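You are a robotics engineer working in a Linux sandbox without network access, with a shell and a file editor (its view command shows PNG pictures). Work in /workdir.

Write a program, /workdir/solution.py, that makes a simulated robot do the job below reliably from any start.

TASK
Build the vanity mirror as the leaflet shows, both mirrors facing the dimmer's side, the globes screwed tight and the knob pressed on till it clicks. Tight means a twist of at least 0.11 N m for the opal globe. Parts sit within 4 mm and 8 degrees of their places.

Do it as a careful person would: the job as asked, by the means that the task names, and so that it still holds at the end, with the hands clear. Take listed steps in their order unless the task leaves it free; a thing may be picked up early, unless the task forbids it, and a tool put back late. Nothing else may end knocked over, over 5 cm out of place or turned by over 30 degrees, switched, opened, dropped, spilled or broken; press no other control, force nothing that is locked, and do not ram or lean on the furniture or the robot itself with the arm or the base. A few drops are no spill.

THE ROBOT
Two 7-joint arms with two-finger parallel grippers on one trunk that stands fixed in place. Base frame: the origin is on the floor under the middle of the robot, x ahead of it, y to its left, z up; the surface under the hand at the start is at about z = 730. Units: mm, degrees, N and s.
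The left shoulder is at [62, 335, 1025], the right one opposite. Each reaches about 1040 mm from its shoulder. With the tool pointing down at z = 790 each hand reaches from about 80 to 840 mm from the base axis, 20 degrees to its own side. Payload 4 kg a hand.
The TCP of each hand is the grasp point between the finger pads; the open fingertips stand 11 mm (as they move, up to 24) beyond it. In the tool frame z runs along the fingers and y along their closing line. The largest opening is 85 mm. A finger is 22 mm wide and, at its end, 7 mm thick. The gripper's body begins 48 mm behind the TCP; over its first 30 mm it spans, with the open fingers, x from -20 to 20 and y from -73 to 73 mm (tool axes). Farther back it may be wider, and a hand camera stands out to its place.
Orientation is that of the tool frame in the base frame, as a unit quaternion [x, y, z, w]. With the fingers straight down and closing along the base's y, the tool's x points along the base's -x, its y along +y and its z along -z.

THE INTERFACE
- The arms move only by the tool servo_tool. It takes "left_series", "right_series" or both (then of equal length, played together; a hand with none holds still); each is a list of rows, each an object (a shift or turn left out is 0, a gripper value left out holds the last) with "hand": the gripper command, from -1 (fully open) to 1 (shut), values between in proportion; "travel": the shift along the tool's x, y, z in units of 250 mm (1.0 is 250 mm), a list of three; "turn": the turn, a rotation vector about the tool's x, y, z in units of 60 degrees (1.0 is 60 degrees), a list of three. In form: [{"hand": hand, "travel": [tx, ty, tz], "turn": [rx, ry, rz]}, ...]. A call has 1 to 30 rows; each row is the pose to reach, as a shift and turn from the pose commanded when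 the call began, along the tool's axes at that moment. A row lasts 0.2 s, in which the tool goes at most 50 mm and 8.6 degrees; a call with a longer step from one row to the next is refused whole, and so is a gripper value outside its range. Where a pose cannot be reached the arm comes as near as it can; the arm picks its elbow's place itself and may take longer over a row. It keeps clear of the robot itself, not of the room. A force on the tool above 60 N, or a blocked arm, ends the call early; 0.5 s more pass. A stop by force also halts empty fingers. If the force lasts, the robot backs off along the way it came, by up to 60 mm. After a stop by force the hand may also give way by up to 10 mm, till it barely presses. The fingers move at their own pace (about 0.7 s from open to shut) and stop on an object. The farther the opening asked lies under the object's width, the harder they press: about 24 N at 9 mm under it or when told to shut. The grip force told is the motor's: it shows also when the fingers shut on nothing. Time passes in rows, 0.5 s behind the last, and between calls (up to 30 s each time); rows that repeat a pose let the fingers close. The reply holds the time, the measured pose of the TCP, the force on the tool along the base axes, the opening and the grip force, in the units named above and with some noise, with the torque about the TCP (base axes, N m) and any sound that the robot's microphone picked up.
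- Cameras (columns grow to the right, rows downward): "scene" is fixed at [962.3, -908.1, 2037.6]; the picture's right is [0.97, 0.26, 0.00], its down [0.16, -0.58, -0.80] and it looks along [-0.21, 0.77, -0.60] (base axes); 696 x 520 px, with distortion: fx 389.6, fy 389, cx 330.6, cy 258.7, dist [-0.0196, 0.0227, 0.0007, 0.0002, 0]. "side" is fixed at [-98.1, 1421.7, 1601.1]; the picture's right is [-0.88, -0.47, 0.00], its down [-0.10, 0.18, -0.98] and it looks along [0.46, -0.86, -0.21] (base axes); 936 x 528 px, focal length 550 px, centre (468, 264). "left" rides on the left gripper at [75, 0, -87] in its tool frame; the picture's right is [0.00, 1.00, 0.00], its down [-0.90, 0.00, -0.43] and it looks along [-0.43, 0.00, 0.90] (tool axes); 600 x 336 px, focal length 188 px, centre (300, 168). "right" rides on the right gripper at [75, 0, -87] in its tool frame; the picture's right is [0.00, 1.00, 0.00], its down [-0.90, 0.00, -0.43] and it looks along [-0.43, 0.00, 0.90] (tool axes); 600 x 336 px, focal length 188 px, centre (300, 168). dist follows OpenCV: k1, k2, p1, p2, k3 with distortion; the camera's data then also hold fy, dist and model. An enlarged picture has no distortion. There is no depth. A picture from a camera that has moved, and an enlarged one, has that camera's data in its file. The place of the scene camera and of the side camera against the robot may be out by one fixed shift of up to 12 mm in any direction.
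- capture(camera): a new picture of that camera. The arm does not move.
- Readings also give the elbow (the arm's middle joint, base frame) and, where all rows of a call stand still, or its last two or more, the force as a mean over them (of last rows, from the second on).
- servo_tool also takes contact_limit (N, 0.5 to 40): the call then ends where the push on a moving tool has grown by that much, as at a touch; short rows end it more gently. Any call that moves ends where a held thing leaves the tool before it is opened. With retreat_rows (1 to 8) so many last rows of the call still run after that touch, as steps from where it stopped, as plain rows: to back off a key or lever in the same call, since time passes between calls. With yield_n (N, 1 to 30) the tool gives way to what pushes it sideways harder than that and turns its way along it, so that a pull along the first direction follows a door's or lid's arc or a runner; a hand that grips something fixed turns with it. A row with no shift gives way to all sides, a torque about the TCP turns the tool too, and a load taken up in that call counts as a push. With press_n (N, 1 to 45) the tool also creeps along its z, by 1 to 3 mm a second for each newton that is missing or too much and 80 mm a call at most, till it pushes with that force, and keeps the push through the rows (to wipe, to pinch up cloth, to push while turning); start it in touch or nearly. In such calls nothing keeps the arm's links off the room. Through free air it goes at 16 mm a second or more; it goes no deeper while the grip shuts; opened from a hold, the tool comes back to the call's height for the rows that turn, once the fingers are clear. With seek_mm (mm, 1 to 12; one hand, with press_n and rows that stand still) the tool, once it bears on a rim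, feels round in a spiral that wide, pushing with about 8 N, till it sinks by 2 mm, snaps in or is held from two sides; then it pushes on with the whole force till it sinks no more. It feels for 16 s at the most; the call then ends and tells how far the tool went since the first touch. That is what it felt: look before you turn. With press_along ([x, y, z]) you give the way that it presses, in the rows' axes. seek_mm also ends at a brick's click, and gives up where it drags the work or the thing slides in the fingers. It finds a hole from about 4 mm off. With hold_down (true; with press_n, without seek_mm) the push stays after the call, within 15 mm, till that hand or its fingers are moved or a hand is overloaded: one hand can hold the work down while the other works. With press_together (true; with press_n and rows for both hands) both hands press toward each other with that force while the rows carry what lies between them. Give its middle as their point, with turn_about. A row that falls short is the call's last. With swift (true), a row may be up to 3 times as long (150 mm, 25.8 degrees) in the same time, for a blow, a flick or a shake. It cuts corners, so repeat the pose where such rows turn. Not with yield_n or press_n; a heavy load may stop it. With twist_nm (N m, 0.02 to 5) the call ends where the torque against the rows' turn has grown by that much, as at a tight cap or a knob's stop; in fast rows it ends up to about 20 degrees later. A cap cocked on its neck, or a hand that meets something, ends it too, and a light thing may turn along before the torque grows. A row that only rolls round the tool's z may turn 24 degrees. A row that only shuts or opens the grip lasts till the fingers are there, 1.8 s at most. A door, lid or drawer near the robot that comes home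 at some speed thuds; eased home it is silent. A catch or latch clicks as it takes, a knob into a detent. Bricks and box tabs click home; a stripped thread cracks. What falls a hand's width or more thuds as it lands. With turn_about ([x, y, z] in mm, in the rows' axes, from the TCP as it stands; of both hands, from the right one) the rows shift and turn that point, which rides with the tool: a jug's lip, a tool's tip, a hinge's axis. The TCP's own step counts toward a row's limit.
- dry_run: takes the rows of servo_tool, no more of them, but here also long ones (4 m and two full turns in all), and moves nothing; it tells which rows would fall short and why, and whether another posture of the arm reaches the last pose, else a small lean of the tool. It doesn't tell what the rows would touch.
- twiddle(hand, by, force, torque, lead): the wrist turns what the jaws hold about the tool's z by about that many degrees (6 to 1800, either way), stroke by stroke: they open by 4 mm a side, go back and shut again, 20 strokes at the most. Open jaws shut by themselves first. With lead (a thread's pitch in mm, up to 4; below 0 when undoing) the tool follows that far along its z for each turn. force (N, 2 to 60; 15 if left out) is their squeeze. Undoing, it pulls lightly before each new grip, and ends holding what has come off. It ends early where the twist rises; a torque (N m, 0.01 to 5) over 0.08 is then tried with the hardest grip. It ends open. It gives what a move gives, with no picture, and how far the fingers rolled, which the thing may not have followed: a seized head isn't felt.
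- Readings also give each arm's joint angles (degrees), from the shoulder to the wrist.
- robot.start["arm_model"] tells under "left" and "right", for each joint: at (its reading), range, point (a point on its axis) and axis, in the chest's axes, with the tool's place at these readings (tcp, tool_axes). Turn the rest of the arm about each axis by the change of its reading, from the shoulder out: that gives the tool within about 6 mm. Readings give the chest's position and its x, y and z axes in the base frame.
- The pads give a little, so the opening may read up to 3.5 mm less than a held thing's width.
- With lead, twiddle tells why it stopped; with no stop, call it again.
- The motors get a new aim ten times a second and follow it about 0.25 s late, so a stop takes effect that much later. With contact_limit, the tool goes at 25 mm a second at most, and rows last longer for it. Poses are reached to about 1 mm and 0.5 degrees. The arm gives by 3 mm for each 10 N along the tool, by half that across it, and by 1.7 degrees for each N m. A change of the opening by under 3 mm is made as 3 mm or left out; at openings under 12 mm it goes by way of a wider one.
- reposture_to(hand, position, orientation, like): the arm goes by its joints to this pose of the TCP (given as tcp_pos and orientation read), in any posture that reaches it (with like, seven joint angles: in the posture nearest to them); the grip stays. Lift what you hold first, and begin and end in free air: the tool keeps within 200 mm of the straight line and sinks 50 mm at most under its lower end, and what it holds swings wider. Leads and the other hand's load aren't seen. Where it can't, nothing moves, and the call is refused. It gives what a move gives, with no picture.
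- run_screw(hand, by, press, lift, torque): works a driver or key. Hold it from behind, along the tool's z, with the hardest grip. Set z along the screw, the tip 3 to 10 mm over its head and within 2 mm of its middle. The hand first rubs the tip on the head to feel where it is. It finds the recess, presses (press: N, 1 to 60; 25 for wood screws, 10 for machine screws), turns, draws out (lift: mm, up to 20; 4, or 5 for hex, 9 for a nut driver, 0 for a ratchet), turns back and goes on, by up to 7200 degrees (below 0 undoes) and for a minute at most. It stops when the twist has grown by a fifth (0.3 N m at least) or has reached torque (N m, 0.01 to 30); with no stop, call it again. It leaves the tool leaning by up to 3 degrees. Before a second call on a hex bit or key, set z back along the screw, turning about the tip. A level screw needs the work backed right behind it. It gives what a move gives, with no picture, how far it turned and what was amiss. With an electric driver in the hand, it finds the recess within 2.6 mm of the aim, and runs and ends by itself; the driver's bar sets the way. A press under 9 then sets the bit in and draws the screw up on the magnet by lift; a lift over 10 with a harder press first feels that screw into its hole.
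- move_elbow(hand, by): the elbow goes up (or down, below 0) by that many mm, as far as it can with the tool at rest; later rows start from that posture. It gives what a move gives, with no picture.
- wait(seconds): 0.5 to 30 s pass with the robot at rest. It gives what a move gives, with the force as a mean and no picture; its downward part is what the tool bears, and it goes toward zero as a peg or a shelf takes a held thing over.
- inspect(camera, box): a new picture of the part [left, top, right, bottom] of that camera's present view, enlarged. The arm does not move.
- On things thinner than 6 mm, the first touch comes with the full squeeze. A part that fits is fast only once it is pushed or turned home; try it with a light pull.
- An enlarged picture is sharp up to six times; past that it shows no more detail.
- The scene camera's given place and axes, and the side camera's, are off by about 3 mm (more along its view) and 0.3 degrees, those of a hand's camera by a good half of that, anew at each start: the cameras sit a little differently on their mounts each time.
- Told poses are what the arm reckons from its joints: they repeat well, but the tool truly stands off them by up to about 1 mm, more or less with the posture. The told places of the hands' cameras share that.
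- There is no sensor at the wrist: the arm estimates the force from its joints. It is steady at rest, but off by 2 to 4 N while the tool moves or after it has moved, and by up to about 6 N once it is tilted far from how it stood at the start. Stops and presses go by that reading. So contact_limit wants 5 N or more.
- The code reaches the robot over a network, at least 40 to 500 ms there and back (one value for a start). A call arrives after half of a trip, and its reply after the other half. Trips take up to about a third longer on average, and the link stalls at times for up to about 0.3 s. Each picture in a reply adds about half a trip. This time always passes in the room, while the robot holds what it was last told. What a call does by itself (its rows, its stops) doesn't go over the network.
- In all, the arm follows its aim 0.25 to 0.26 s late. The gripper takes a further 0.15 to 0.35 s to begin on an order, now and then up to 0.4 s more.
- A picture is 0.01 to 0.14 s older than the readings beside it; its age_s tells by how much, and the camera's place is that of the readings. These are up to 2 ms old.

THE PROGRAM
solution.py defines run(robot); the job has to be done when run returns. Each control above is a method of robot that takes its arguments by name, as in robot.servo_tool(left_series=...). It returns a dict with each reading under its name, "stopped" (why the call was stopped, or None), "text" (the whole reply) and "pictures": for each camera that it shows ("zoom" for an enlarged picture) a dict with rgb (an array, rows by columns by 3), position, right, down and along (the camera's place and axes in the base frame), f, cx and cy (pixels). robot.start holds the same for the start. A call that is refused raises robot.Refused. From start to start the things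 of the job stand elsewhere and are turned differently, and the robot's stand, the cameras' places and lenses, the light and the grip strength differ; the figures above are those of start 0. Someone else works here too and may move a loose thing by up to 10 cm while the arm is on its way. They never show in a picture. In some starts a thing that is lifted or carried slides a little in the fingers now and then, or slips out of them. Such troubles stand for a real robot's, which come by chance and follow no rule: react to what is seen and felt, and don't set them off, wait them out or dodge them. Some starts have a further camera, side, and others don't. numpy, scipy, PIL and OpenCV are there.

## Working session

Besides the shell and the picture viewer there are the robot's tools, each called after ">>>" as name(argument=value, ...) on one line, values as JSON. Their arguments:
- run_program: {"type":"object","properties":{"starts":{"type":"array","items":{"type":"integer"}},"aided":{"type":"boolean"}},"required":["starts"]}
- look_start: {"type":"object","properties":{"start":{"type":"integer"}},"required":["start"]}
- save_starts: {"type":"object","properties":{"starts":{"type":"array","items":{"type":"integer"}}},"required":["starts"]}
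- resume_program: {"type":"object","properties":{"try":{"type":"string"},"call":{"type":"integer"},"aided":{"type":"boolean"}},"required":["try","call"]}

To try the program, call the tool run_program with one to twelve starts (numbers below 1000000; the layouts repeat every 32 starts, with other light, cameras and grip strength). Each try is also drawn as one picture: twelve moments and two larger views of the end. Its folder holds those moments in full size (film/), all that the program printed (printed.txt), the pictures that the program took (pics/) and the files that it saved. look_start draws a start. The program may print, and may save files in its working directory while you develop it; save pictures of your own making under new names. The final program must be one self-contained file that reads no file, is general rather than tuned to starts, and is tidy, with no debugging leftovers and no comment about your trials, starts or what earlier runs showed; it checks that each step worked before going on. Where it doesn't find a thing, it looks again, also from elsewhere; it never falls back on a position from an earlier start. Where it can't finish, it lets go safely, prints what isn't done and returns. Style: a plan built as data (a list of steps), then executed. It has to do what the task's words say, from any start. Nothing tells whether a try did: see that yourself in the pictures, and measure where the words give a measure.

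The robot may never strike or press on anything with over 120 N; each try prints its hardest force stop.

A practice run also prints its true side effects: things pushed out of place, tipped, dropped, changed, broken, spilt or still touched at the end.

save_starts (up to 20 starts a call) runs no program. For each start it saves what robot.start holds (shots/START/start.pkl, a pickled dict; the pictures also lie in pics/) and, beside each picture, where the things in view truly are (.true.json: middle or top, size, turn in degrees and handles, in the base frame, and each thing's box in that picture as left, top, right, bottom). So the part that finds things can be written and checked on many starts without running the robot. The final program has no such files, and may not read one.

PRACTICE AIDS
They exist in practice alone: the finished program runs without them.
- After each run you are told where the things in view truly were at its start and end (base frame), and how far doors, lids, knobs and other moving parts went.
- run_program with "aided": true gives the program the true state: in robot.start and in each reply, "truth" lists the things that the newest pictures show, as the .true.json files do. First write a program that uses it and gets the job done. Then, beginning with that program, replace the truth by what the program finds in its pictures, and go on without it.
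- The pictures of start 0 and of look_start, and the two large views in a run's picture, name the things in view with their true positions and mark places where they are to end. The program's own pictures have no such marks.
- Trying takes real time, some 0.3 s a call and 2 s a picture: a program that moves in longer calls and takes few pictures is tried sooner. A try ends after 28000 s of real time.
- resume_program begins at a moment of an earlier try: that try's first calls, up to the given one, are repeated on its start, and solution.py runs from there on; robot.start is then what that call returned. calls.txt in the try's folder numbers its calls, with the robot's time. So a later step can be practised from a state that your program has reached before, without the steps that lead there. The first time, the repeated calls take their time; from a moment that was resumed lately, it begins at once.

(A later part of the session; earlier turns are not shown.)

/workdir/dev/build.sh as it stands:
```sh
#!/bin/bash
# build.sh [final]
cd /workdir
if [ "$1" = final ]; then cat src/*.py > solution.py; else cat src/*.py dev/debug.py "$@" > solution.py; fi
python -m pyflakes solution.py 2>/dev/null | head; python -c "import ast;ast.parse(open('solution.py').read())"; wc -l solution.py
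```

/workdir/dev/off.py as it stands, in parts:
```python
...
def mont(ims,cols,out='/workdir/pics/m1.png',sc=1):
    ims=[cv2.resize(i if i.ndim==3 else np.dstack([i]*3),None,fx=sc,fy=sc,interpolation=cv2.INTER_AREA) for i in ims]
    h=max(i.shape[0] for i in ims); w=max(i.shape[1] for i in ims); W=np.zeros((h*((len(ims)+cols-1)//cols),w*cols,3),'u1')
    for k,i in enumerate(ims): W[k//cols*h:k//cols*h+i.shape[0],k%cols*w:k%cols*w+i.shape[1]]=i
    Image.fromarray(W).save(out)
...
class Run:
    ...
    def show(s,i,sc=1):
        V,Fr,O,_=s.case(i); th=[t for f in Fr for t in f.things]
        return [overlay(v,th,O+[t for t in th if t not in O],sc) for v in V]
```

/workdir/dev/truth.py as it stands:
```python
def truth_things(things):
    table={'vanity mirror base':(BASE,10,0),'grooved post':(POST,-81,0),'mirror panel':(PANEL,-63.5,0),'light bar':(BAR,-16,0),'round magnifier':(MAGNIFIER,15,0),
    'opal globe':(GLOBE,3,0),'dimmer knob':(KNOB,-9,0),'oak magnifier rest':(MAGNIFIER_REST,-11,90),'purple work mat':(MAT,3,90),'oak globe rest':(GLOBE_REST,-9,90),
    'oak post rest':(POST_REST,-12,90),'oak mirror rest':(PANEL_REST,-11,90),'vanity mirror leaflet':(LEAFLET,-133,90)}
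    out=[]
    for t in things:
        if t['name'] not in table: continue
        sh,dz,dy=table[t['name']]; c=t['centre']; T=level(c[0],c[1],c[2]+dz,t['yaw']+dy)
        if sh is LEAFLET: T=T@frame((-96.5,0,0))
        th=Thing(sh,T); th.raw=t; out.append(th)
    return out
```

```bash
cd /workdir; cat src/i_grasping.py; cat dev/off.py
```

```text
# ---------------------------------------------------------------- grasps and places

class Handling:
    """The ways to hold a part: tool poses in its frame, each with a penalty.

    The pads meet at one of the points, closing along one of the closings, with the tool turned about that line by
    one of the tilts. A spot is where the point lies on the pad (off its middle, back from its tip) and a penalty.
    The part is the same at each of the yaws, and is to be turned through those of the sweep. In the fingers it may
    wobble by some degrees, and the hand's camera should then see its foot. Its place takes it from slack mm off.
    The hand comes and goes straight along its fingers for the stand-off, open by 15 mm more than the width or,
    where room is short, by the least spare.
    """

    def __init__(self, shape, width, points, closings, tilts, spots, yaws=(0,), sweep=(), wobble=0.15, foot=None,
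                 slack=0.8, stand_off=55.0, least_spare=7.0):
        self.width, self.opening, self.narrow = width, width + 15.0, width + least_spare
        self.points = np.array(points, float)
        self.play, self.slack, self.stand_off = (1.5, 0.5, 1.5, wobble, 3.0, wobble), slack, stand_off
        self.symmetries, self.sweep = (np.array([level(0, 0, 0, yaw) for yaw in each]) for each in (yaws, sweep))
        boxes, grasps, penalties = hand_boxes(width), [], []
        for point, closing, sign, tilt, (aside, back, penalty) in itertools.product(
                self.points, closings, (1, -1), {*tilts, *(-np.array(tilts))}, spots):
            across = sign * unit(closing)
            along = rotation(across * tilt) @ unit(across * across[2] - Z)
            axes = np.column_stack([np.cross(across, along), across, along])
            grasp = frame(point - axes @ (aside, 0, fingertip(width) - back), axes)
            skin = local(grasp, shape.skin)
            skin[:, 1] = np.abs(skin[:, 1])
            if box_distance(skin, boxes[:1]) > -1.2 and box_distance(skin, boxes[1:]) > 3:
                blind = foot is not None and shape.solids[0].hides((grasp @ Camera.ON_TOOL)[:3, 3], np.array([foot]))[0]
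                grasps.append(grasp)
                penalties.append(penalty + 0.08 * abs(tilt) + 25 * abs(across[2]) + 1.2 * norm(point - self.points[0])
                                 + 30 * (blind and tilt != 0))
        self.grasps, self.penalties = np.array(grasps), np.array(penalties)

    def opening_in(self, room, tool):
        return self.opening if room.round_hand(tool, self.opening) > 4 else self.narrow


ALL_ROUND, SLOPES = range(0, 360, 15), (0, 0.45, -0.45, 1, -1)
HANDLING = {
    POST: Handling(POST, 20.0, [128 * Z, 80 * Z, 30 * Z], (X, Y), range(0, 91, 15),
                   ((0, 22, 0), (7, 5, 13), (-7, 5, 13)), stand_off=70),
    PANEL: Handling(PANEL, 6.0, [114 * Z], (Y,), (0, 15, 30), ((-5, 16, 0),)),
    BAR: Handling(BAR, 34.0, [(x, 0, 10) for x in (0, 30, -30)], (Y,), (0, 15, 30, 45),
                  ((0, 7, 0), (6, 5, 4), (-6, 5, 4), (0, 1.5, 15)), (0, 180), slack=1.5),
    GLOBE: Handling(GLOBE, 36.0, [0 * Z], [Y + slope * Z for slope in SLOPES], (0, 20, 35, 50, 70, 85, 100),
                    ((0, 13, 0), (0, 9, 2.5), (0, 4, 35)), ALL_ROUND, wobble=4, foot=-27 * Z, slack=2.0),
    MAGNIFIER: Handling(MAGNIFIER, 52.0, [0 * Z], [X + slope * Z for slope in SLOPES], (0, 10, 17, 25, 35, 45, 60, 75, 90, 105),
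                        ((0, 16, 0), (8, 3, 11), (-8, 3, 11), (0, 3, 11)), wobble=2, stand_off=60),
    KNOB: Handling(KNOB, 26.0, [10 * Z, 13 * Z, 5 * Z], (Y,), (0, 10, 17, 25, 35, 45, 60, 90, 135, 180),
                   ((0, 7, 0), (4, 5, 3), (-4, 5, 3), (8, 3, 6), (-8, 3, 6), (0, 2, 15)), ALL_ROUND,
                   wobble=2, stand_off=40),
}
NESTS = {
    POST: (POST_REST, 20.0, [level(0, y, 5, yaw) for y in (-35, 35) for yaw in range(0, 360, 90)]),
    PANEL: (PANEL_REST, 17.0, [level(0, 0, 5, yaw) for yaw in (90, 270)]),
    BAR: (GLOBE_REST, 0.0, [level(0, 0, 18, 90)]),
    GLOBE: (GLOBE_REST, 11.0, [level(0, y, 41) for y in LAMP_PLACES]),
    MAGNIFIER: (MAGNIFIER_REST, 16.0, [level(0, 0, 62, yaw) for yaw in range(0, 360, 90)]),
}
PAUSES = {POST: [(10, OTHER_LIES[POST][0]), (30, OTHER_LIES[POST][1])], PANEL: [], BAR: [(3, USUAL_LIES[BAR][0])],
          GLOBE: [(10, USUAL_LIES[GLOBE][0])], MAGNIFIER: [(12, USUAL_LIES[MAGNIFIER][0]), (25, USUAL_LIES[MAGNIFIER][1])],
          KNOB: [(3, USUAL_LIES[KNOB][0]), (30, OTHER_LIES[KNOB][0])]}


@dataclass(eq=False)
class Place:
    """Where a part can be: its pose on the host (or in the room), and how far it is lowered into it."""
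    host: Thing
    offset: np.ndarray
    depth: float = 0.0

    @property
    def pose(self):
        return self.offset if self.host is None else self.host.pose @ self.offset


def backed(tools, distance):
    return tools @ frame(-Z * distance)


def levelled(thing):
    """The pose of a thing that is round about its z, turned about it so that its y is level."""
    if thing.shape not in (GLOBE, KNOB):
        return thing.pose
    up = thing.pose[2, :3]
    return thing.pose @ level(0, 0, 0, heading(-up) if angle(up, Z) > 3 else -heading(thing.pose[:3, 0]))


class Access:
    """What it costs an arm to hold a part at a place with each of the grasps, and to let go of it there."""

    def __init__(self, room, arm, handling, place, grasps, margin=1.5):
        self.room, self.arm, self.handling, self.rise, self.margin = room, arm, handling, place.depth + 12, margin
        self.tools = place.pose @ handling.symmetries @ grasps[:, None]
        self.sweep = [place.pose @ turn @ inv(place.pose) for turn in handling.sweep]
        moved = [move @ self.tools for move in self.sweep or [frame(Z * self.rise)]]
        comfort = np.min([arm.comfort(poses) for poses in (self.tools, backed(self.tools, handling.stand_off), *moved)], axis=0)
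        corners = block((-11, 11), np.array([-1, 1]) * (handling.opening / 2 + 7), (fingertip(handling.width),))
        tips = corners @ self.tools[..., :3, :3].swapaxes(-1, -2) + self.tools[..., None, :3, 3]
        height = (tips[..., 2] - room.world.floor(tips)).min(axis=-1)
        lean = angle(self.tools[..., :3, 2], -Z)
        self.bounds = np.where((comfort > margin - 1.5) & (height > margin) & (lean < 83 - 2 * margin),
                               0.6 * np.maximum(14 - comfort, 0) + 0.002 * lean ** 2 + 2 * np.maximum(3 - height, 0), np.inf)
        self.known = {}

    def gap(self, tool):
        room, opening = self.room, self.handling.opening_in(self.room, tool)
        gaps = [min(room.round_hand(tool, opening), opening - self.handling.width - 3)]
        if gaps[0] > self.margin:
            gaps += [room.under_hand(tool, opening)[1] - 3, room.round_forearm(self.arm, tool) - 5,
                     room.round_hand(shifted(tool, Z * self.rise), self.handling.width),
                     *(room.round_hand(backed(tool, share * self.handling.stand_off), opening) for share in (0.4, 1.0)),
                     *(room.round_hand(turn @ tool, opening) for turn in self.sweep)]
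        return min(gaps)

    def best(self, index):
        """The least cost with one of the grasps, and the tool's pose for it."""
        if index not in self.known:
            best = (np.inf, None)
            for k in np.argsort(self.bounds[index]):
                if self.bounds[index, k] >= best[0]:
                    break
                gap = self.gap(self.tools[index, k])
                cost = self.bounds[index, k] + 1.5 * max(10 - gap, 0) + 6 * max(5 - gap, 0)
                if gap > self.margin and cost < best[0]:
                    best = (cost, self.tools[index, k])
            self.known[index] = best
        return self.known[index]


@dataclass
class Transfer:
    cost: float = np.inf
    arm: Arm = None
    grasp: np.ndarray = None
    tool: np.ndarray = None
    place: Place = None


class Planner:
    """Chooses hand and grasp for taking a part to a place, by way of stops where one grasp cannot do it.

    After troubles the grasps are rated partly by chance, so that the same one is not tried again and again.
    """

    STOP_COST = 28.0

    def __init__(self, world, arms, part, troubles=0):
        self.world, self.arms, self.part, self.source = world, arms, part, Place(None, levelled(part), 20.0)
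        self.room, self.handling, self.accesses = Room(world, [part]), HANDLING[part.shape], {}
        dice, penalties = np.random.default_rng(troubles), self.handling.penalties
        self.penalties = {arm: penalties + 4 * max(troubles - 1, 0) * (dice.random() + dice.random(len(penalties))) for arm in arms}

    def access(self, arm, place):
        if (arm, place) not in self.accesses:
            self.accesses[arm, place] = Access(self.room, arm, self.handling, place, self.handling.grasps)
        return self.accesses[arm, place]

    def direct(self, source, place, limit=np.inf):
        best = Transfer(limit)
        for arm in self.arms:
            ends = self.access(arm, source), self.access(arm, place)
            bounds = self.penalties[arm] + sum(end.bounds.min(axis=1) for end in ends)
            for index in np.argsort(bounds):
                if bounds[index] >= best.cost:
                    break
                cost, tool = ends[0].best(index)
                cost += self.penalties[arm][index] + (ends[1].best(index)[0] if cost < best.cost else 0)
                if cost < best.cost:
                    best = Transfer(cost, arm, self.handling.grasps[index], tool, place)
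        return best

    def free_places(self, lie, clearance):
        """Places for the part to lie so on the mat, at a few spots near its middle."""
        shape, world, used, places = self.part.shape, self.world, [], []
        spots = carried(world.mat.pose, block(range(-120, 121, 30), range(-420, 421, 30), (0,)))
        for spot in sorted(spots, key=lambda spot: norm(spot[:2] - (430, 0))):
            if len(used) < 4 and all(norm(spot - other) > 120 for other in used):
                poses = [lie.pose(*spot, yaw) for yaw in range(0, max(lie.period, 1), lie.period // 8 or 1)]
                poses = [shifted(pose, (spot - carried(pose, shape.centre)) * (1, 1, 0)) for pose in poses]
                poses = [pose for pose in poses if world.floor(carried(pose, shape.corners)).min() == MAT_Z
                         and self.room.round_part(pose, shape) > clearance]
                used += [spot] if poses else []
                places += [Place(None, pose) for pose in lookalikes(shape, *poses)
                           if carried(pose, shape.skin)[:, 2].min() > MAT_Z - 3]
        return places

    @cached_property
    def stops(self):
        """Places to put the part down for a while, each with a penalty: its rest, and free spots on the mat."""
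        shape, world = self.part.shape, self.world
        rest, depth, offsets = NESTS.get(shape, (None, 0.0, []))
        stops = [(0.0, Place(host, offset, depth)) for host, offset in itertools.product(world.all(rest), offsets)
                 if Room(world, [self.part, host]).round_part(host.pose @ offset, shape) > 5]
        return stops + [(penalty + 300 / clearance - 10, place)
                        for (penalty, lie), clearance in itertools.product(PAUSES[shape], (30, 10))
                        for place in self.free_places(lie, clearance)]

    def chain(self, source, place, stops, limit=np.inf):
        """The first transfer of the cheapest way with at most so many stops; its cost is that of the whole way."""
        best = self.direct(source, place, limit)
        for penalty, stop in self.stops if stops and best.cost > self.STOP_COST + 5 else ():
            spare = best.cost - penalty - self.STOP_COST
            first = self.direct(source, stop, spare) if spare > 0 else Transfer()
            if first.arm and (onward := self.chain(stop, place, stops - 1, spare - first.cost)).arm:
                best = replace(first, cost=first.cost + onward.cost + penalty + self.STOP_COST)
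        return best

    def plan(self, place):
        """The next transfer on the part's way to the place."""
        best = self.chain(self.source, place, 1)
        return best if best.arm else self.chain(self.source, place, 2)

    def away_from(self, point):
        """A transfer that takes the part well away from the point."""
        best = Transfer()
        for penalty, stop in self.stops:
            if norm(stop.pose[:3, 3] - point) > 160 and (transfer := self.direct(self.source, stop, best.cost - penalty)).arm:
                best = replace(transfer, cost=transfer.cost + penalty)
        return best
import pickle,glob,time,sys,types,json
exec(''.join(open(f).read() for f in sorted(glob.glob('/workdir/src/*.py')))+open('/workdir/dev/truth.py').read())
from PIL import Image
class FakeArm:
    def __init__(s,side): s.name=side; s.error=np.eye(4); s.arm=side!='scene'; s.play=(2,2,2.5,.2,.2,.2) if s.arm else (10,10,10,.35,.35,.35)
def mkview(d,arms):
    v=View.__new__(View); v.source=arms[d['side']]
    if 'tool' in d: d=dict(d,told=d['tool']@d['on_tool'],robot=[(d['tool'],[block(*b.T)*(1,k,1) for b in hand_boxes(d['opening'])[:5] for k in(1,-1)])])
    for k in ('told','robot','rgb','f','middle'): setattr(v,k,d[k])
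    if v.rgb.ndim<3: v.rgb=cv2.imdecode(v.rgb,1)
    v.tag=d.get('tag'); v.thing=d.get('thing'); return v
def load(start):
    f=sorted(glob.glob(f'/workdir/runs/0[01]0_start{start}/data.pkl')+glob.glob(f'/workdir/runs/00*_start{start}/data.pkl'))[-1]
    log,tr=pickle.load(open(f,'rb')); arms={s:FakeArm(s) for s in('left','right')}
    return [mkview(d,arms) for d in log],truth_things(tr),arms
STARTS=[1,2,3,5,6,7,8,9,10,15]
def mont(ims,cols,out='/workdir/pics/m1.png',sc=1):
    ims=[cv2.resize(i if i.ndim==3 else np.dstack([i]*3),None,fx=sc,fy=sc,interpolation=cv2.INTER_AREA) for i in ims]
    h=max(i.shape[0] for i in ims); w=max(i.shape[1] for i in ims); W=np.zeros((h*((len(ims)+cols-1)//cols),w*cols,3),'u1')
    for k,i in enumerate(ims): W[k//cols*h:k//cols*h+i.shape[0],k%cols*w:k%cols*w+i.shape[1]]=i
    Image.fromarray(W).save(out)
def overlay(v,things,others=(),sc=1):
    im=cv2.resize(v.rgb,None,fx=sc,fy=sc,interpolation=cv2.INTER_CUBIC)
    for th in things:
        t=Tracing(v,th,others)
        if len(t.points)==0: continue
        for p in t.project(v.camera)[0]: cv2.circle(im,tuple(np.round(((p+.5)*sc-.5)*4).astype(int)),3,(0,255,0),-1,cv2.LINE_AA,2)
    return im
def fs(f): return f'seen {f.seen:.0f} e {f.edges:.2f} c {f.colour:.2f} m {f.marks:.2f} q {f.quality:.2f}'
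def ps(T): return f'{np.round(T[:3,3],1)} yaw {heading(T[:3,0]):.1f} tilt {angle(T[:3,2],Z):.1f}'
def calib(V,T):
    b=[t for t in T if t.shape is BASE][0]; p0=b.pose.copy()
    f=fit([v for v in V if v.tag=='calib'],[standing([b],10,1.5,LEVEL,5)],T,5,True)[0]
    return b,p0,f
def crop(v,th,T,rad,size=330,sc=2,pt=None):
    im=overlay(v,[th],T,sc); p,d=v.project(th.centre if pt is None else pt); c=((p+.5)*sc).astype(int); r=int(rad*v.f/d*sc)
    im=cv2.copyMakeBorder(im,r+200,r+200,r+200,r+200,0); c=c+200
    return cv2.resize(im[c[1]:c[1]+2*r,c[0]:c[0]+2*r],(size,size),interpolation=cv2.INTER_AREA)
def toneim(v):
    t=v.tones; cols=dict(white=(255,255,255),brass=(255,255,0),oak=(110,60,20),pink=(255,0,0),purple=(0,0,160))
    im=np.zeros(v.rgb.shape,np.float32)
    for k in ('purple','oak','white','pink','brass'):
        im=im*(1-t[k][...,None])+t[k][...,None]*cols[k]
    return im.astype('u1')
SH={s.name:s for s in (BASE,POST,PANEL,BAR,GLOBE,MAGNIFIER,KNOB,MAT,LEAFLET,POST_REST,PANEL_REST,GLOBE_REST,MAGNIFIER_REST)}
class Run:
    def __init__(s,pat):
        s.dir=sorted(glob.glob(f'/workdir/runs/{pat}'))[-1]
        s.raw,s.fits=pickle.load(open(s.dir+'/data.pkl','rb')); s.arms={k:FakeArm(k) for k in('left','right','scene')}
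        s.V=[mkview(d,s.arms) for d in s.raw]
        for v,d in zip(s.V,s.raw): v.truth=d['truth']
        for k,m in s.fits[-1]['mounts'].items(): s.arms[k].error=m
    def case(s,i,when='after'):
        F=s.fits[i]; d={}
        def th(e): return d.setdefault(e[2],Thing(SH[e[0]],e[1].copy()))
        groups=[[th(e) for e in g] for g in F[when]]; others=[th(e) for e in F['others']]
        return [s.V[k] for k in F['views']],[Freedom(g,*f) for g,f in zip(groups,F['free'])],others,F['reach']
    def show(s,i,sc=1):
        V,Fr,O,_=s.case(i); th=[t for f in Fr for t in f.things]
        return [overlay(v,th,O+[t for t in th if t not in O],sc) for v in V]
```

```bash
cd /workdir; cat src/d_fitting.py; cat dev/debug.py
```

```text
# ---------------------------------------------------------------- fitting a shape's edges to pictures

class Tracing:
    """Points along the edges of a thing that one view should show, in the thing's own frame."""

    def __init__(self, view, thing, others):
        self.view, self.thing = view, thing
        eye, shape = view.camera[:3, 3], thing.shape
        own_eye = local(thing.pose, eye)
        ends, inside, tones, marks, outlines = [], [], [], [], []
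        for solid in shape.solids:
            edges, outline = solid.edges(own_eye)
            ends.append(edges)
            inside.append(np.tile(solid.centre, (len(edges), 1)))
            tones += [solid.tone if flag else None for flag in outline]
            marks += list(outline & solid.telling)
            outlines += list(outline)
        for line, facing in shape.marks:
            if np.dot(unit(own_eye - line[0]), facing) > 0.2:
                ends.append(np.stack([line[:-1], line[1:]], axis=1))
                inside.append(np.tile(line.mean(axis=0), (len(line) - 1, 1)))
                tones += [None] * (len(line) - 1)
                marks += [True] * (len(line) - 1)
                outlines += [False] * (len(line) - 1)
        ends = np.vstack(ends)
        pixels, _ = view.project(carried(thing.pose, ends))
        spans = norm(pixels[:, 1] - pixels[:, 0], axis=1)
        counts = np.clip(np.round(spans / 7), 1, 80).astype(int)
        edge = np.repeat(np.arange(len(ends)), counts)
        share = (np.arange(len(edge)) - np.repeat(np.cumsum(counts) - counts, counts) + 0.5) / counts[edge]
        along = (ends[:, 1] - ends[:, 0])[edge]
        points = ends[edge, 0] + share[:, None] * along
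        placed = carried(thing.pose, points)
        pixels, depth = view.project(placed)
        keep = view.holds(pixels) & (depth > 30) & (spans[edge] > 0.5)
        for solid in shape.solids:
            keep[keep] = ~solid.hides(own_eye, points[keep])
        nearby = [other for other in others if other is not thing and
                  norm(np.cross(other.centre - eye, unit(thing.centre - eye))) < other.shape.radius + shape.radius]
        for pose, solid in view.screens + [(other.pose, solid) for other in nearby for solid in other.shape.solids]:
            keep[keep] = ~solid.hides(local(pose, eye), local(pose, placed[keep]), 0.8)
        self.points, self.along, self.inside = points[keep], unit(along[keep]), np.vstack(inside)[edge][keep]
        self.length = ((spans / counts)[edge] * depth / view.f)[keep]
        self.tone, self.mark = np.array(tones, object)[edge][keep], np.array(marks)[edge][keep]
        self.outline = np.array(outlines)[edge][keep]

    def project(self, camera):
        """Each point's pixel, the edge's outward normal there and the mm that a pixel spans."""
        pixels, depth = self.view.project(carried(self.thing.pose, self.points), camera)
        ahead, _ = self.view.project(carried(self.thing.pose, self.points + self.along), camera)
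        inside, _ = self.view.project(carried(self.thing.pose, self.inside), camera)
        normals = unit(ahead - pixels)[:, ::-1] * (1, -1)
        normals *= np.where(np.sum(normals * (pixels - inside), axis=1) < 0, -1, 1)[:, None]
        return pixels, normals, depth / self.view.f

    def match(self, camera, reach):
        """Looks across each edge, up to reach mm either way, for the likeliest step in colour."""
        pixels, normals, scale = self.project(camera)
        half = np.maximum(reach / scale, 2.5)
        count = int(np.clip(half.max(), 4, 40))
        pitch = half / count
        offsets = np.arange(-count - 4, count + 5) * pitch[:, None]
        line = pixels[:, None] + offsets[..., None] * normals[:, None]
        beside = 1.5 * (normals[:, ::-1] * (1, -1))[:, None]
        colour = sum(sampled(self.view.lab, line + k * beside) for k in (-1, 0, 1)) / 3
        step = np.zeros(offsets.shape)
        step[:, 1:-1] = norm(colour[:, 2:] - colour[:, :-2], axis=2) / np.minimum(pitch, 1.5)[:, None]
        merit = step / (step + 12.0)
        self.within, self.beyond = np.ones(offsets.shape), np.zeros(offsets.shape)
        for tone in set(self.tone) - {None}:
            rows = self.tone == tone
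            depth = (np.maximum(1.2 / scale[rows], 3.0)[:, None] * normals[rows])[:, None]
            self.within[rows] = sampled(self.view.tones[tone], line[rows] - depth)
            self.beyond[rows] = sampled(self.view.tones[tone], line[rows] + depth)
        merit *= (0.4 + 0.6 * self.within) * (1 - 0.4 * self.beyond) * np.exp(-0.5 * (offsets / half[:, None]) ** 2)
        peak = (step >= np.roll(step, 1, axis=1)) & (step > np.roll(step, -1, axis=1)) & (step > 2.5)
        merit *= peak & (np.abs(offsets) <= half[:, None]) & self.view.holds(line, 1)
        row, best = np.arange(len(pixels)), np.clip(merit.argmax(axis=1), 1, offsets.shape[1] - 2)
        before, at, after = (step[row, best + k] for k in (-1, 0, 1))
        fine = np.clip(0.5 * (before - after) / np.minimum(before - 2 * at + after, -1e-6), -0.5, 0.5)
        self.found = pixels + ((offsets[row, best] + fine * pitch)[:, None] * normals)
        self.strength = np.where(merit[row, best] > 0, np.clip(at / 8.0, 0, 1), 0.0)
        self.within, self.beyond = self.within[:, count + 4], self.beyond[:, count + 4]

    def errors(self, camera):
        """How far each found edge lies from the model's in mm, its spread, and the way that closes the gap."""
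        pixels, normals, scale = self.project(camera)
        slope = (pixels - self.view.middle) / self.view.f
        way = np.column_stack([normals, -np.sum(normals * slope, axis=1)]) @ camera[:3, :3].T
        return np.sum((self.found - pixels) * normals, axis=1) * scale, np.hypot(0.3, 0.5 * scale), way


@dataclass
class Fit:
    """How well a model lies on the pictures; all but seen (mm of edge) are shares."""
    seen: float = 0.0
    edges: float = 0.0
    colour: float = 0.0
    marks: float = 0.0

    @property
    def quality(self):
        return self.edges * (0.6 + 0.4 * self.colour) * min(self.seen / 50, 1.0)

    @property
    def merit(self):
        return self.quality + 0.5 * self.marks


@dataclass
class Freedom:
    """How far things that move as one may be off: three shifts and three turns about the pivot, along the axes."""
    things: list
    spreads: tuple
    axes: np.ndarray
    pivot: np.ndarray


LEVEL = 0.01


def standing(things, shift=8.0, lift=3.0, tilt=1.0, turn=8.0):
    return Freedom(things, (shift, shift, lift, tilt, tilt, turn), np.eye(3), things[0].centre)


def motion(change, axes, pivot):
    """A shift and a turn about the pivot, both given along the axes."""
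    turn = rotation(axes @ change[3:])
    return frame(pivot + axes @ change[:3] - turn @ pivot, turn)


def fit(views, freedoms, others=(), reach=6.0, calibrate=False):
    """Moves things until their edges lie on those in the views, and returns a Fit for each freedom.

    The others may hide edges. Fitted along with them are a small drift of each camera place, a swell
    of the outlines by blur and, with calibrate, the errors of the cameras.
    """
    groups = {thing: k for k, freedom in enumerate(freedoms) for thing in freedom.things}
    sources = list({view.source: None for view in views}) if calibrate else []
    stations = {view: next(first for first in views if apart(first.told, view.told)[0] < 1) for view in views}
    unknowns = {("pose", k): freedom.spreads for k, freedom in enumerate(freedoms)}
    unknowns.update({("error", source): Camera.PLAY for source in sources})
    unknowns.update({("drift", view): (np.hypot(0.35, 0.002 * norm(view.told[:3, 3] - freedoms[0].pivot)),) * 3
                     for view in stations.values()})
    unknowns.update({("swell", view, k): (0.25,) for view in views for k in range(len(freedoms))})
    ends = np.cumsum([len(spreads) for spreads in unknowns.values()])
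    slots = {key: slice(end - len(spreads), end) for (key, spreads), end in zip(unknowns.items(), ends)}
    spreads = np.concatenate(list(unknowns.values()))
    state = np.zeros(len(spreads))
    poses, errors = {thing: thing.pose for thing in groups}, {source: source.error for source in sources}
    screens = [*groups, *(other for other in others if other not in groups)]

    def camera(view):
        return shifted(view.camera, state[slots["drift", stations[view]]])

    def equations(tracing, tolerance):
        view, group = tracing.view, groups[tracing.thing]
        error, spread, way = tracing.errors(camera(view))
        error -= tracing.outline * state[slots["swell", view, group]]
        weight = tracing.strength * np.minimum(tracing.length / 12, 0.5) * np.where(tracing.outline | tracing.mark, 1, 0.3)
        weight /= spread ** 2 * (1 + (error / np.maximum(spread * 1.2, tolerance)) ** 2)
        points, axes = carried(tracing.thing.pose, tracing.points), freedoms[group].axes
        lever = np.radians(np.cross(points - freedoms[group].pivot - axes @ state[slots["pose", group]][:3], way))
        slopes = np.zeros((len(points), len(state)))
        slopes[:, slots["pose", group]] = np.hstack([way @ axes, lever @ axes])
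        slopes[:, slots["drift", stations[view]]] = -way
        slopes[:, slots["swell", view, group]] = tracing.outline[:, None]
        if calibrate:
            lever, axes = np.radians(np.cross(points - view.camera[:3, 3], way)), view.told[:3, :3]
            slopes[:, slots["error", view.source]] = -np.hstack([way @ axes, lever @ axes])
        return slopes.T @ (slopes * weight[:, None]), slopes.T @ (weight * error)

    for span in [reach * 0.6 ** k for k in range(8) if reach * 0.6 ** k > 1.5] + [1.5, 1.2]:
        tracings = [Tracing(view, thing, screens) for view in views for thing in groups if view.shows(thing)]
        tracings = [tracing for tracing in tracings if len(tracing.points) > 3]
        for anew in (True, False, True, False):
            normal, pull = np.diag(1 / spreads ** 2), -state / spreads ** 2
            for tracing in tracings:
                if anew:
                    tracing.match(camera(tracing.view), span)
                more = equations(tracing, span * (0.35 if anew else 0.25))
                normal, pull = normal + more[0], pull + more[1]
            state += np.linalg.solve(normal, pull)
            for thing, k in groups.items():
                thing.pose = motion(state[slots["pose", k]], freedoms[k].axes, freedoms[k].pivot) @ poses[thing]
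            for source in sources:
                source.error = motion(state[slots["error", source]], np.eye(3), np.zeros(3)) @ errors[source]
    return [judge([(tracing, camera(tracing.view)) for tracing in tracings if tracing.thing in freedom.things])
            for freedom in freedoms]


def judge(tracings):
    """Rates a fit; short edges across a thing count for more than their length, as they alone fix it lengthwise."""
    if not tracings:
        return Fit()
    rows = []
    for tracing, camera in tracings:
        tracing.match(camera, 1.5)
        error, spread, _ = tracing.errors(camera)
        way = np.abs(tracing.along).argmax(axis=1)
        rarity = 1 / np.sqrt(np.bincount(way, tracing.length)[way] + 10)
        rows.append(np.column_stack([tracing.length, rarity, tracing.strength * np.exp(-0.5 * (error / (2 * spread)) ** 2),
                                     tracing.within * (1 - 0.7 * tracing.beyond), np.not_equal(tracing.tone, None),
                                     tracing.mark]))
    length, rarity, support, colour, toned, mark = np.vstack(rows).T
    weight = length * rarity * (1 + toned)
    return Fit(length.sum(), np.sum(support * weight) / weight.sum(),
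               np.sum(colour * length * toned) / max(np.sum(length * toned), 1e-6),
               (np.sum(support * length * mark) + 2.5) / (np.sum(length * mark) + 5.0))


def best_fit(views, thing, poses, freedom, others, reach, doubt=0.0):
    """Fits a thing from each of the poses and keeps the best result; it has to beat the first by the doubt."""
    results = []
    for pose in poses:
        thing.pose = pose
        result = fit(views, [freedom()], others, reach)[0]
        results.append((result.merit - doubt * bool(results), result, thing.pose))
    _, result, thing.pose = max(results, key=lambda entry: entry[0])
    return result


# ================= DEV ONLY =================
import pickle as _pk, time as _tm, traceback as _tb, os as _os
_LOG=open('debug.txt','w'); _JL=open('joints.txt','w'); _VIEWS=[]; _FITS=[]; _J=[None]; _TRUTH=[None]
def _p(*a):
    t=_J[0].link.readings.get('time_s',0) if _J[0] else 0
    print(f'{t:.0f}',*a,file=_LOG,flush=True)
def _v(v,n=1): return ','.join(f'{x:.{n}f}' for x in v)
def _ps(T): return f'{_v(T[:3,3])} y{heading(T[:3,0]):.1f} t{angle(T[:3,2],Z):.1f}'
def _fs(f): return f's{f.seen:.0f} e{f.edges:.2f} m{f.marks:.2f} q{f.quality:.2f}'
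_NAMES={'vanity mirror base':BASE,'grooved post':POST,'mirror panel':PANEL,'light bar':BAR,'round magnifier':MAGNIFIER,'opal globe':GLOBE,'dimmer knob':KNOB,
 'oak magnifier rest':MAGNIFIER_REST,'oak globe rest':GLOBE_REST,'oak post rest':POST_REST,'oak mirror rest':PANEL_REST,'vanity mirror leaflet':LEAFLET,'purple work mat':MAT}
def _terr(th):
    if not _TRUTH[0]: return ''
    c=[t for t in _TRUTH[0] if _NAMES.get(t['name']) is th.shape]
    if not c: return ''
    t=min(c,key=lambda t:norm(th.centre-t['centre']))
    return f"T {_v(th.centre-t['centre'])} y{t['yaw']:.0f} t{t['tilt']}"
_call0=Link.call
def _call(self,control,**a):
    r0=self.readings; r=_call0(self,control,**a); self.n=getattr(self,'n',0)+1
    if 'left_tcp_pos' in r and _J[0]:
        for arm in _J[0].arms:
            k=arm.side+'_joint angles'; e=arm.side+'_elbow'; m=arm.posture(arm.pose)
            if r[k]!=r0[k] and max(abs(np.array(r[k])-r0[k]))>.5: _JL.write(f"{self.n} {control} {arm.side} {r[k]} model {m[0]:.0f} {m[1]:.0f} {m[2]:.0f} eoff {norm(r[e]-m[3]):.0f} {_ps(arm.pose)}\n"); _JL.flush()
            if r[k][5]*r0[k][5]<0: _p('  FLIP',self.n,control,arm.side,r0[k],r[k])
    if r.get('truth'): _TRUTH[0]=r['truth'] if isinstance(r['truth'],list) else r['truth']['things']
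    o={k:v for k,v in a.items() if not k.endswith(('series','along'))}
    if control!='inspect' and (r.get('stopped') or r.get('heard') or control in('twiddle','reposture_to') or 'press_n' in a):
        side='left' if 'left_series' in a or a.get('hand')=='left' else 'right'
        _p(f'  call {self.n}',control,o,'stop:',str(r.get('stopped'))[:75],'heard:',r.get('heard'),'pos',r.get(side+'_tcp_pos'),'F',r.get(side+'_contact_force'),'w',r.get(side+'_gripper_width'),
           {k:v for k,v in r.items() if not k.startswith(('left','right','chest','stopped')) and k not in('text','pictures','truth','stopped','heard','time_s')})
    return r
Link.call=_call
_view0=View.__init__
def _view(self,picture,source,robot):
    _view0(self,picture,source,robot); self.k=len(_VIEWS)
    _VIEWS.append(dict(side=source.name,told=self.told,robot=robot,rgb=self.rgb,f=self.f,middle=self.middle,truth=_TRUTH[0],n=source.link.n))
View.__init__=_view
_fit0=fit; _DEPTH=[0]
def _state(things): return [(t.shape.name,t.pose.copy(),id(t)) for t in things]
def fit(views,freedoms,others=(),reach=6.0,calibrate=False):
    before=[_state(f.things) for f in freedoms]
    r=_fit0(views,freedoms,others,reach,calibrate)
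    _FITS.append(dict(views=[v.k for v in views],before=before,after=[_state(f.things) for f in freedoms],others=_state(others),reach=reach,
        free=[(f.spreads,f.axes,f.pivot) for f in freedoms],mounts={c.name:c.error for c in [a.camera for a in _J[0].arms]}))
    if not _DEPTH[0]:
        for f,x,b in zip(freedoms,r,before):
            t=f.things[0]; d=apart(b[0][1],t.pose)
            _p(f'    fit#{len(_FITS)-1} v{views[0].k if views else 0}+{len(views)}',t.shape.name,_fs(x),_ps(t.pose),f'mv {d[0]:.1f}/{d[1]:.1f}',_terr(t))
    return r
_best0=best_fit
def best_fit(views,thing,poses,freedom,others,reach,doubt=0.0):
    _DEPTH[0]+=1; p0=poses[0]
    try: r=_best0(views,thing,poses,freedom,others,reach,doubt)
    finally: _DEPTH[0]-=1
    d=apart(p0,thing.pose)
    _p(f'    best#{len(_FITS)-len(poses)}+{len(poses)} v{views[0].k if views else 0}+{len(views)}',thing.shape.name,_fs(r),_ps(thing.pose),f'mv {d[0]:.1f}/{d[1]:.1f}',_terr(thing))
    return r
_find0=Chart.find
def _find(self,world,shapes,*a,**k):
    _DEPTH[0]+=1
    try: r=_find0(self,world,shapes,*a,**k)
    finally: _DEPTH[0]-=1
    _p('    find',[s.name for s in shapes],[(t.shape.name,_ps(t.pose),round(t.rating,2),_terr(t)) for t in r]); return r
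Chart.find=_find
_plan0=Planner.plan
def _plan(self,place):
    t0=_tm.process_time(); r=_plan0(self,place)
    _p('  plan',self.part.shape.name,np.round(self.part.centre),f'cost {r.cost:.1f} cpu {_tm.process_time()-t0:.1f}',*([r.arm.side,'direct' if r.place is place else 'STOP '+_ps(r.place.pose),
       'lean',round(angle(r.tool[:3,2],-Z)),'tilt',round(angle(r.grasp[:3,2],-Z))] if r.arm else []))
    return r
Planner.plan=_plan
def _wrap(cls,name):
    f0=getattr(cls,name)
    def f(self,*a,**k):
        _J[0]=self
        _p(f'{name} (call {getattr(self.link,"n",0)})',*[x.shape.name if isinstance(x,Thing) else x.name if isinstance(x,Shape) else x.side if isinstance(x,Arm) else '' for x in a])
        try: return f0(self,*a,**k)
        except (Trouble,Fatal) as e: _p(f'!! {name}:',type(e).__name__,e); raise
    setattr(cls,name,f)
for _n in ('take_stock','calibrate','examine','search','locate_base','pick_up','sight','lower','let_go','put_down','check_seat','build_in','screw_tight','press_home','recover','set_aside','look_over','front_view','close_views'):
    if hasattr(Job,_n): _wrap(Job,_n)
_run0=run
def run(robot):
    import builtins
    t0=_tm.time(); tr=robot.start.get('truth'); _TRUTH[0]=tr if isinstance(tr,list) or tr is None else tr['things']
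    if 'left' not in robot.start.get('pictures',{}): robot.start['pictures']={k:robot.capture(camera=k)['pictures'][k] for k in('left','right')}
    try: _run0(robot)
    except Exception: _tb.print_exc(file=_LOG); print(_tb.format_exc()[-600:])
    _LOG.flush()
    for v in _VIEWS: v['rgb']=cv2.imencode('.png',v['rgb'])[1]
    _pk.dump((_VIEWS,_FITS),open('data.pkl','wb'))
    print(f'real {_tm.time()-t0:.0f} cpu {_tm.process_time():.0f} views {len(_VIEWS)} rss {__import__("resource").getrusage(0).ru_maxrss//1024}')
_send0=Arm.send
def _send(self,poses,**o):
    j0=self.reading('joint angles'); r=_send0(self,poses,**o); d=apart(poses[-1],self.pose)
    if not r['stopped'] and 'press_n' not in o and (d[0]>5 or d[1]>3):
        _p(f'  SHORT {self.side} call {self.link.n} {d[0]:.0f}/{d[1]:.0f} goal {_ps(poses[-1])} j0 {j0} j {self.reading("joint angles")} model',[np.round(x,0) for x in self.posture(poses[-1])[:4]],'elbow',self.reading('elbow'),r['text'][:300].replace('\n',' '))
    return r
Arm.send=_send
```

```bash
cd /workdir; d=$(ls -d runs/029_start68); grep -n "mirror panel\|^[0-9]* !!" $d/debug.txt | sed -n 1,60p | cut -c1-170
```

```text
26:83     best#32+2 v14+3 mirror panel s2517 e0.80 m0.78 q0.72 469.0,243.7,740.3 y-91.9 t0.3 mv 3.4/179.8 T 0.7,0.5,-0.2 y-92 t0
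27:83     best#34+2 v14+3 mirror panel s2156 e0.44 m0.50 q0.32 473.7,277.7,743.0 y88.3 t2.4 mv 6.7/3.0 T 3.0,34.4,2.4 y-92 t0
28:83     best#36+2 v14+3 mirror panel s2176 e0.33 m0.50 q0.23 473.6,310.0,743.6 y88.8 t2.3 mv 7.5/2.6 T 3.2,65.9,3.1 y-92 t0
29:83     best#38+2 v14+3 mirror panel s1706 e0.37 m0.50 q0.28 466.6,205.6,742.6 y88.7 t1.4 mv 1.7/3.6 T -1.6,-39.0,2.1 y-92 t0
30:83     best#40+2 v14+3 mirror panel s1520 e0.27 m0.50 q0.19 520.7,258.9,736.9 y121.4 t1.4 mv 4.9/2.5 T 53.7,17.0,-3.6 y-92 t0
31:83     best#42+2 v17+3 mirror panel s1846 e0.30 m0.50 q0.21 536.9,391.8,740.7 y41.2 t0.2 mv 1.3/0.7 T 68.8,149.1,0.2 y-92 t0
32:83     best#44+2 v17+3 mirror panel s1526 e0.23 m0.50 q0.16 410.9,402.4,737.9 y134.2 t0.4 mv 4.8/2.4 T -57.2,159.0,-2.6 y-92 t0
33:83     best#46+2 v14+3 mirror panel s1081 e0.37 m0.50 q0.25 375.4,161.9,741.3 y178.7 t1.4 mv 2.4/3.2 T -94.2,-81.2,0.8 y-92 t0
34:83     find ['base', 'leaflet', 'light bar', 'mirror panel'] [('base', '343.8,-32.3,767.2 y-120.2 t0.0', np.float64(1.59), 'T 0.8,0.7,1.7 y-120 t0'), ('light bar', '51
109:149     fit#275 v3+15 mirror panel s5051 e0.93 m0.93 q0.90 469.2,244.9,739.8 y-92.0 t0.1 mv 1.4/0.2 T 1.0,1.9,-0.7 y-92 t0
192:250 build_in (call 160) mirror panel  
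195:250 examine (call 162) mirror panel
196:250 close_views (call 162) mirror panel
197:258     best#413+3 v68+2 mirror panel s1324 e0.95 m0.91 q0.89 471.2,242.8,741.1 y-92.1 t0.3 mv 3.3/0.2 T 3.0,-0.3,0.6 y-92 t0
198:258     best#416+2 v68+2 mirror panel s1324 e0.95 m0.91 q0.89 471.2,242.8,741.1 y-92.1 t0.3 mv 0.0/0.0 T 3.0,-0.3,0.6 y-92 t0
199:258     best#418+4 v68+2 mirror panel s1325 e0.94 m0.91 q0.89 471.1,242.7,741.0 y-92.1 t0.1 mv 3.0/0.1 T 3.0,-0.3,0.5 y-92 t0
200:258   plan mirror panel [471. 243. 805.] cost 0.0 cpu 0.0 left direct lean 0 tilt 0
201:258 pick_up (call 167) mirror panel 
202:270     fit#422 v70+1 mirror panel s373 e0.98 m0.50 q0.98 468.9,242.8,741.0 y-92.1 t0.1 mv 2.2/0.0 T 0.7,-0.2,0.5 y-92 t0
203:274     fit#423 v71+1 mirror panel s286 e0.91 m0.50 q0.87 468.4,242.9,741.0 y-92.1 t0.1 mv 0.4/0.0 T 0.3,-0.1,0.5 y-92 t0
206:282     best#424+5 v72+3 mirror panel s1060 e0.89 m0.50 q0.83 364.6,-42.7,929.2 y-120.3 t0.4 mv 2.7/0.4 T 0.4,0.9,-0.3 y-120 t0
207:282     fit#429 v72+3 mirror panel s1043 e0.90 m0.50 q0.84 365.6,-40.5,927.9 y-120.3 t0.3 mv 2.7/0.1 T 1.4,3.2,-1.6 y-120 t0
210:285     best#430+5 v75+3 mirror panel s1061 e0.91 m0.50 q0.87 364.0,-44.9,902.8 y-120.3 t0.2 mv 1.0/0.2 T 2.1,3.4,-1.7 y-120 t0
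211:285     fit#435 v75+3 mirror panel s1061 e0.91 m0.50 q0.87 363.7,-45.0,902.4 y-120.3 t0.2 mv 0.5/0.0 T 1.8,3.3,-2.1 y-120 t0
215:288     best#436+5 v78+3 mirror panel s1035 e0.92 m0.50 q0.88 363.3,-46.3,891.7 y-120.3 t0.9 mv 0.9/0.3 T 2.7,2.6,-0.8 y-120 t1
216:288     fit#441 v78+3 mirror panel s1038 e0.93 m0.50 q0.89 362.9,-46.3,891.2 y-120.3 t0.9 mv 0.6/0.1 T 2.4,2.6,-1.3 y-120 t1
220:291     best#442+5 v81+3 mirror panel s1023 e0.93 m0.50 q0.88 360.8,-50.9,884.7 y-120.2 t5.2 mv 8.9/4.9 T 1.7,2.1,-1.1 y-120 t5
221:291     best#447+29 v81+3 mirror panel s1025 e0.93 m0.50 q0.88 360.7,-50.5,884.8 y-120.2 t5.2 mv 0.5/0.0 T 1.7,2.4,-0.9 y-120 t5
222:291     fit#476 v81+3 mirror panel s1020 e0.93 m0.50 q0.89 361.0,-49.9,884.1 y-120.2 t5.2 mv 1.0/0.0 T 2.0,3.0,-1.7 y-120 t5
225:295     best#477+5 v84+3 mirror panel s1041 e0.92 m0.50 q0.88 359.6,-52.3,907.1 y-120.2 t5.2 mv 0.7/0.1 T 2.5,3.6,-0.6 y-120 t5
226:295     fit#482 v84+3 mirror panel s1047 e0.92 m0.50 q0.88 359.6,-51.8,906.6 y-120.1 t5.2 mv 0.7/0.0 T 2.6,4.1,-1.2 y-120 t5
229:298     best#483+5 v87+3 mirror panel s1085 e0.91 m0.50 q0.85 363.0,-45.6,902.6 y-120.1 t0.3 mv 1.1/0.2 T 2.7,3.4,-0.9 y-120 t0
230:298     fit#488 v87+3 mirror panel s1085 e0.90 m0.50 q0.85 362.9,-45.2,902.1 y-120.1 t0.2 mv 0.6/0.1 T 2.6,3.7,-1.4 y-120 t0
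234:301     best#489+5 v90+3 mirror panel s1042 e0.93 m0.50 q0.89 363.2,-45.7,890.7 y-120.1 t0.2 mv 1.0/0.1 T 2.0,3.2,-1.8 y-120 t0
235:301     fit#494 v90+3 mirror panel s1044 e0.93 m0.50 q0.89 363.0,-45.6,890.4 y-120.1 t0.1 mv 0.4/0.0 T 1.8,3.4,-2.1 y-120 t0
239:312     best#495+5 v93+3 mirror panel s775 e0.89 m0.50 q0.84 364.0,-44.6,800.2 y-120.3 t0.6 mv 0.7/0.1 T 2.6,2.0,-1.3 y-120 t1
240:312     fit#500 v93+3 mirror panel s769 e0.89 m0.50 q0.84 362.9,-45.8,800.7 y-120.3 t0.5 mv 1.7/0.1 T 1.5,0.8,-0.8 y-120 t1
243:317     best#501+5 v96+3 mirror panel s1085 e0.90 m0.50 q0.85 362.7,-45.9,907.5 y-120.2 t0.1 mv 1.2/0.2 T 1.6,2.1,0.0 y-120 t0
244:317     fit#506 v96+3 mirror panel s1039 e0.91 m0.50 q0.86 363.1,-44.7,906.5 y-120.2 t0.1 mv 1.6/0.0 T 2.0,3.4,-1.0 y-120 t0
247:319     best#507+5 v99+3 mirror panel s1078 e0.91 m0.50 q0.86 363.7,-44.9,902.7 y-120.2 t0.1 mv 1.1/0.1 T 2.6,3.2,-0.8 y-120 t0
248:319     fit#512 v99+3 mirror panel s1087 e0.91 m0.50 q0.87 363.3,-45.1,902.3 y-120.2 t0.1 mv 0.6/0.0 T 2.2,3.0,-1.2 y-120 t0
252:323     best#513+5 v102+3 mirror panel s1048 e0.92 m0.50 q0.87 364.0,-46.6,892.0 y-120.2 t0.7 mv 0.9/0.2 T 2.1,3.1,-1.5 y-120 t1
253:323     fit#518 v102+3 mirror panel s1052 e0.92 m0.50 q0.87 363.7,-46.4,891.4 y-120.2 t0.7 mv 0.6/0.1 T 2.0,3.3,-2.1 y-120 t1
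257:326     best#519+5 v105+3 mirror panel s983 e0.95 m0.50 q0.92 360.7,-51.0,884.2 y-120.2 t5.5 mv 10.1/5.5 T 1.7,2.3,-1.6 y-120 t6
258:326     best#524+29 v105+3 mirror panel s980 e0.96 m0.50 q0.93 360.6,-50.6,884.4 y-120.3 t5.5 mv 0.4/0.1 T 1.8,2.6,-1.4 y-120 t6
259:326     fit#553 v105+3 mirror panel s966 e0.96 m0.50 q0.93 360.8,-50.0,883.4 y-120.3 t5.5 mv 1.2/0.0 T 2.0,3.2,-2.3 y-120 t6
262:330     best#554+5 v108+3 mirror panel s1038 e0.94 m0.50 q0.90 359.2,-53.2,907.5 y-120.2 t5.5 mv 0.9/0.2 T 2.2,3.1,-1.3 y-120 t6
263:330     fit#559 v108+3 mirror panel s1057 e0.92 m0.50 q0.88 358.8,-53.4,907.2 y-120.2 t5.5 mv 0.5/0.0 T 1.8,2.8,-1.5 y-120 t6
266:332     best#560+5 v111+3 mirror panel s1091 e0.92 m0.50 q0.87 362.8,-45.1,902.4 y-120.2 t0.3 mv 0.8/0.2 T 2.6,3.1,-1.1 y-120 t0
267:332     fit#565 v111+3 mirror panel s1101 e0.91 m0.50 q0.86 362.6,-44.9,902.1 y-120.2 t0.2 mv 0.4/0.0 T 2.4,3.3,-1.4 y-120 t0
271:335     best#566+5 v114+3 mirror panel s1067 e0.91 m0.50 q0.86 363.0,-46.2,892.2 y-120.2 t0.6 mv 0.9/0.2 T 2.0,3.4,-1.3 y-120 t0
272:335     fit#571 v114+3 mirror panel s1067 e0.91 m0.50 q0.87 362.6,-46.4,892.0 y-120.2 t0.6 mv 0.5/0.1 T 1.6,3.2,-1.5 y-120 t0
276:338     best#572+5 v117+3 mirror panel s997 e0.92 m0.50 q0.88 359.8,-52.1,884.9 y-120.2 t5.3 mv 11.2/5.5 T 1.4,1.2,-0.9 y-120 t5
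277:338     best#577+29 v117+3 mirror panel s1002 e0.93 m0.50 q0.89 359.0,-52.8,885.0 y-120.1 t5.3 mv 1.0/0.1 T 0.7,0.4,-0.7 y-120 t5
278:338     fit#606 v117+3 mirror panel s1019 e0.92 m0.50 q0.88 360.5,-50.2,884.4 y-120.1 t5.3 mv 3.0/0.0 T 2.2,3.0,-1.3 y-120 t5
281:342     best#607+5 v120+3 mirror panel s1067 e0.91 m0.50 q0.86 358.3,-52.4,906.9 y-120.1 t5.3 mv 0.9/0.2 T 1.9,2.8,-0.9 y-120 t5
282:342     fit#612 v120+3 mirror panel s1075 e0.90 m0.50 q0.85 357.9,-52.6,906.5 y-120.1 t5.3 mv 0.6/0.0 T 1.5,2.6,-1.2 y-120 t5
285:345     best#613+5 v123+3 mirror panel s1082 e0.90 m0.50 q0.86 361.7,-46.8,902.0 y-120.1 t0.3 mv 1.6/0.2 T 2.0,1.2,-1.5 y-120 t0
286:345     fit#618 v123+3 mirror panel s1104 e0.89 m0.50 q0.84 362.6,-44.8,901.8 y-120.1 t0.3 mv 2.3/0.0 T 2.9,3.3,-1.7 y-120 t0
290:348     best#619+5 v126+3 mirror panel s1048 e0.92 m0.50 q0.89 363.0,-48.0,891.9 y-120.1 t0.8 mv 1.0/0.2 T 2.1,3.0,-1.6 y-120 t1
```

```bash
cd /workdir; export PYTHONPATH=$PYTHONPATH:/workdir/dev; python - <<'E'
from off import *
R=Run('029_start68'); ims=R.show(435)
print([i.shape for i in ims])
mont(ims,2,sc=0.8)
E
```

```text
[(336, 600, 3), (336, 600, 3), (336, 600, 3)]
```

View /workdir/pics/m1.png

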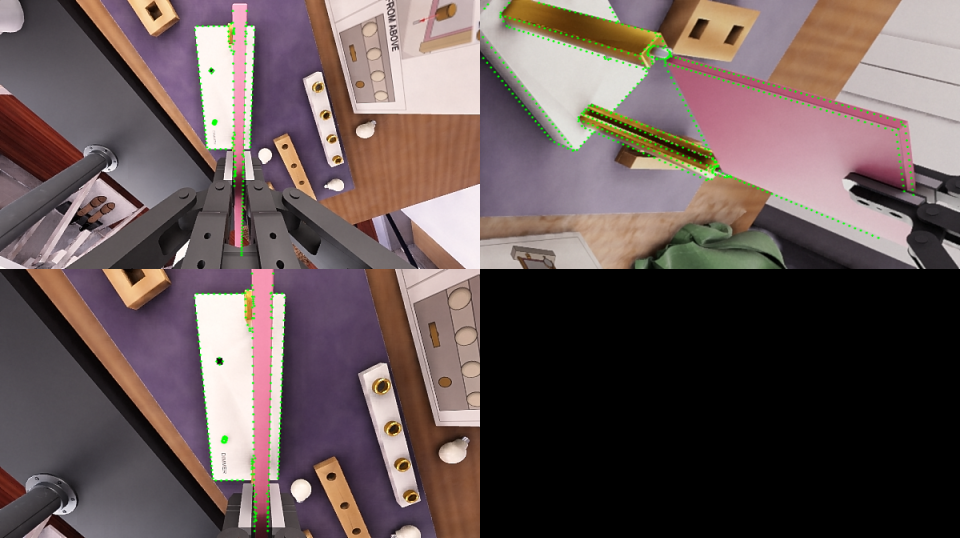

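```bash
cd /workdir; export PYTHONPATH=$PYTHONPATH:/workdir/dev; dev/build.sh; (time timeout 500 python dev/sim.py 0 4) > /tmp/a.txt 2>&1 & cd /workdir; export PYTHONPATH=$PYTHONPATH:/workdir/dev; (time timeout 500 python dev/sim.py 1000 1004) > /tmp/b.txt 2>&1; wait; tail -15 /tmp/a.txt | cut -c1-220; tail -15 /tmp/b.txt | cut -c1-220
```

```text
2183 solution.py
0 ok | post0 post0 mirr0 ligh0 glob35 glob50 glob70 glob70 magn29 knob17 | [] 15s 570
1 ok | post0 post0 mirr0 ligh0 glob35 glob42 glob54 glob35 magn>rest42 magn25 knob17 | [] 18s 615
2 ok | post0 post0 mirr0 ligh0 glob50 glob35 glob35 glob54 magn35 knob17 | [] 16s 569
3 ok | post0 post0 mirr0 ligh15 glob35 glob35 glob35 glob50 magn>rest0 magn25 knob17 | [] 15s 618

real	1m6.132s
user	1m5.466s
sys	0m0.256s
1000 ok | post0 post15 mirr0 ligh45 glob35 glob70 glob20 glob72 magn25 knob25 | [] 19s 572
1001 ok | post0 post0 mirr0 ligh0 glob35 glob35 glob70 glob54 magn>rest63 magn25 knob25 | [] 9s 613
1002 ok | post0 post0 mirr0 ligh0 glob35 glob70 glob70 glob54 magn>mat17 magn25 knob17 | [] 19s 609
1003 ok | post0 post0 mirr0 ligh0 glob20 glob50 glob35 glob>mat100 glob20 magn34 knob17 | [] 20s 609

real	1m8.594s
user	1m8.133s
sys	0m0.279s
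```

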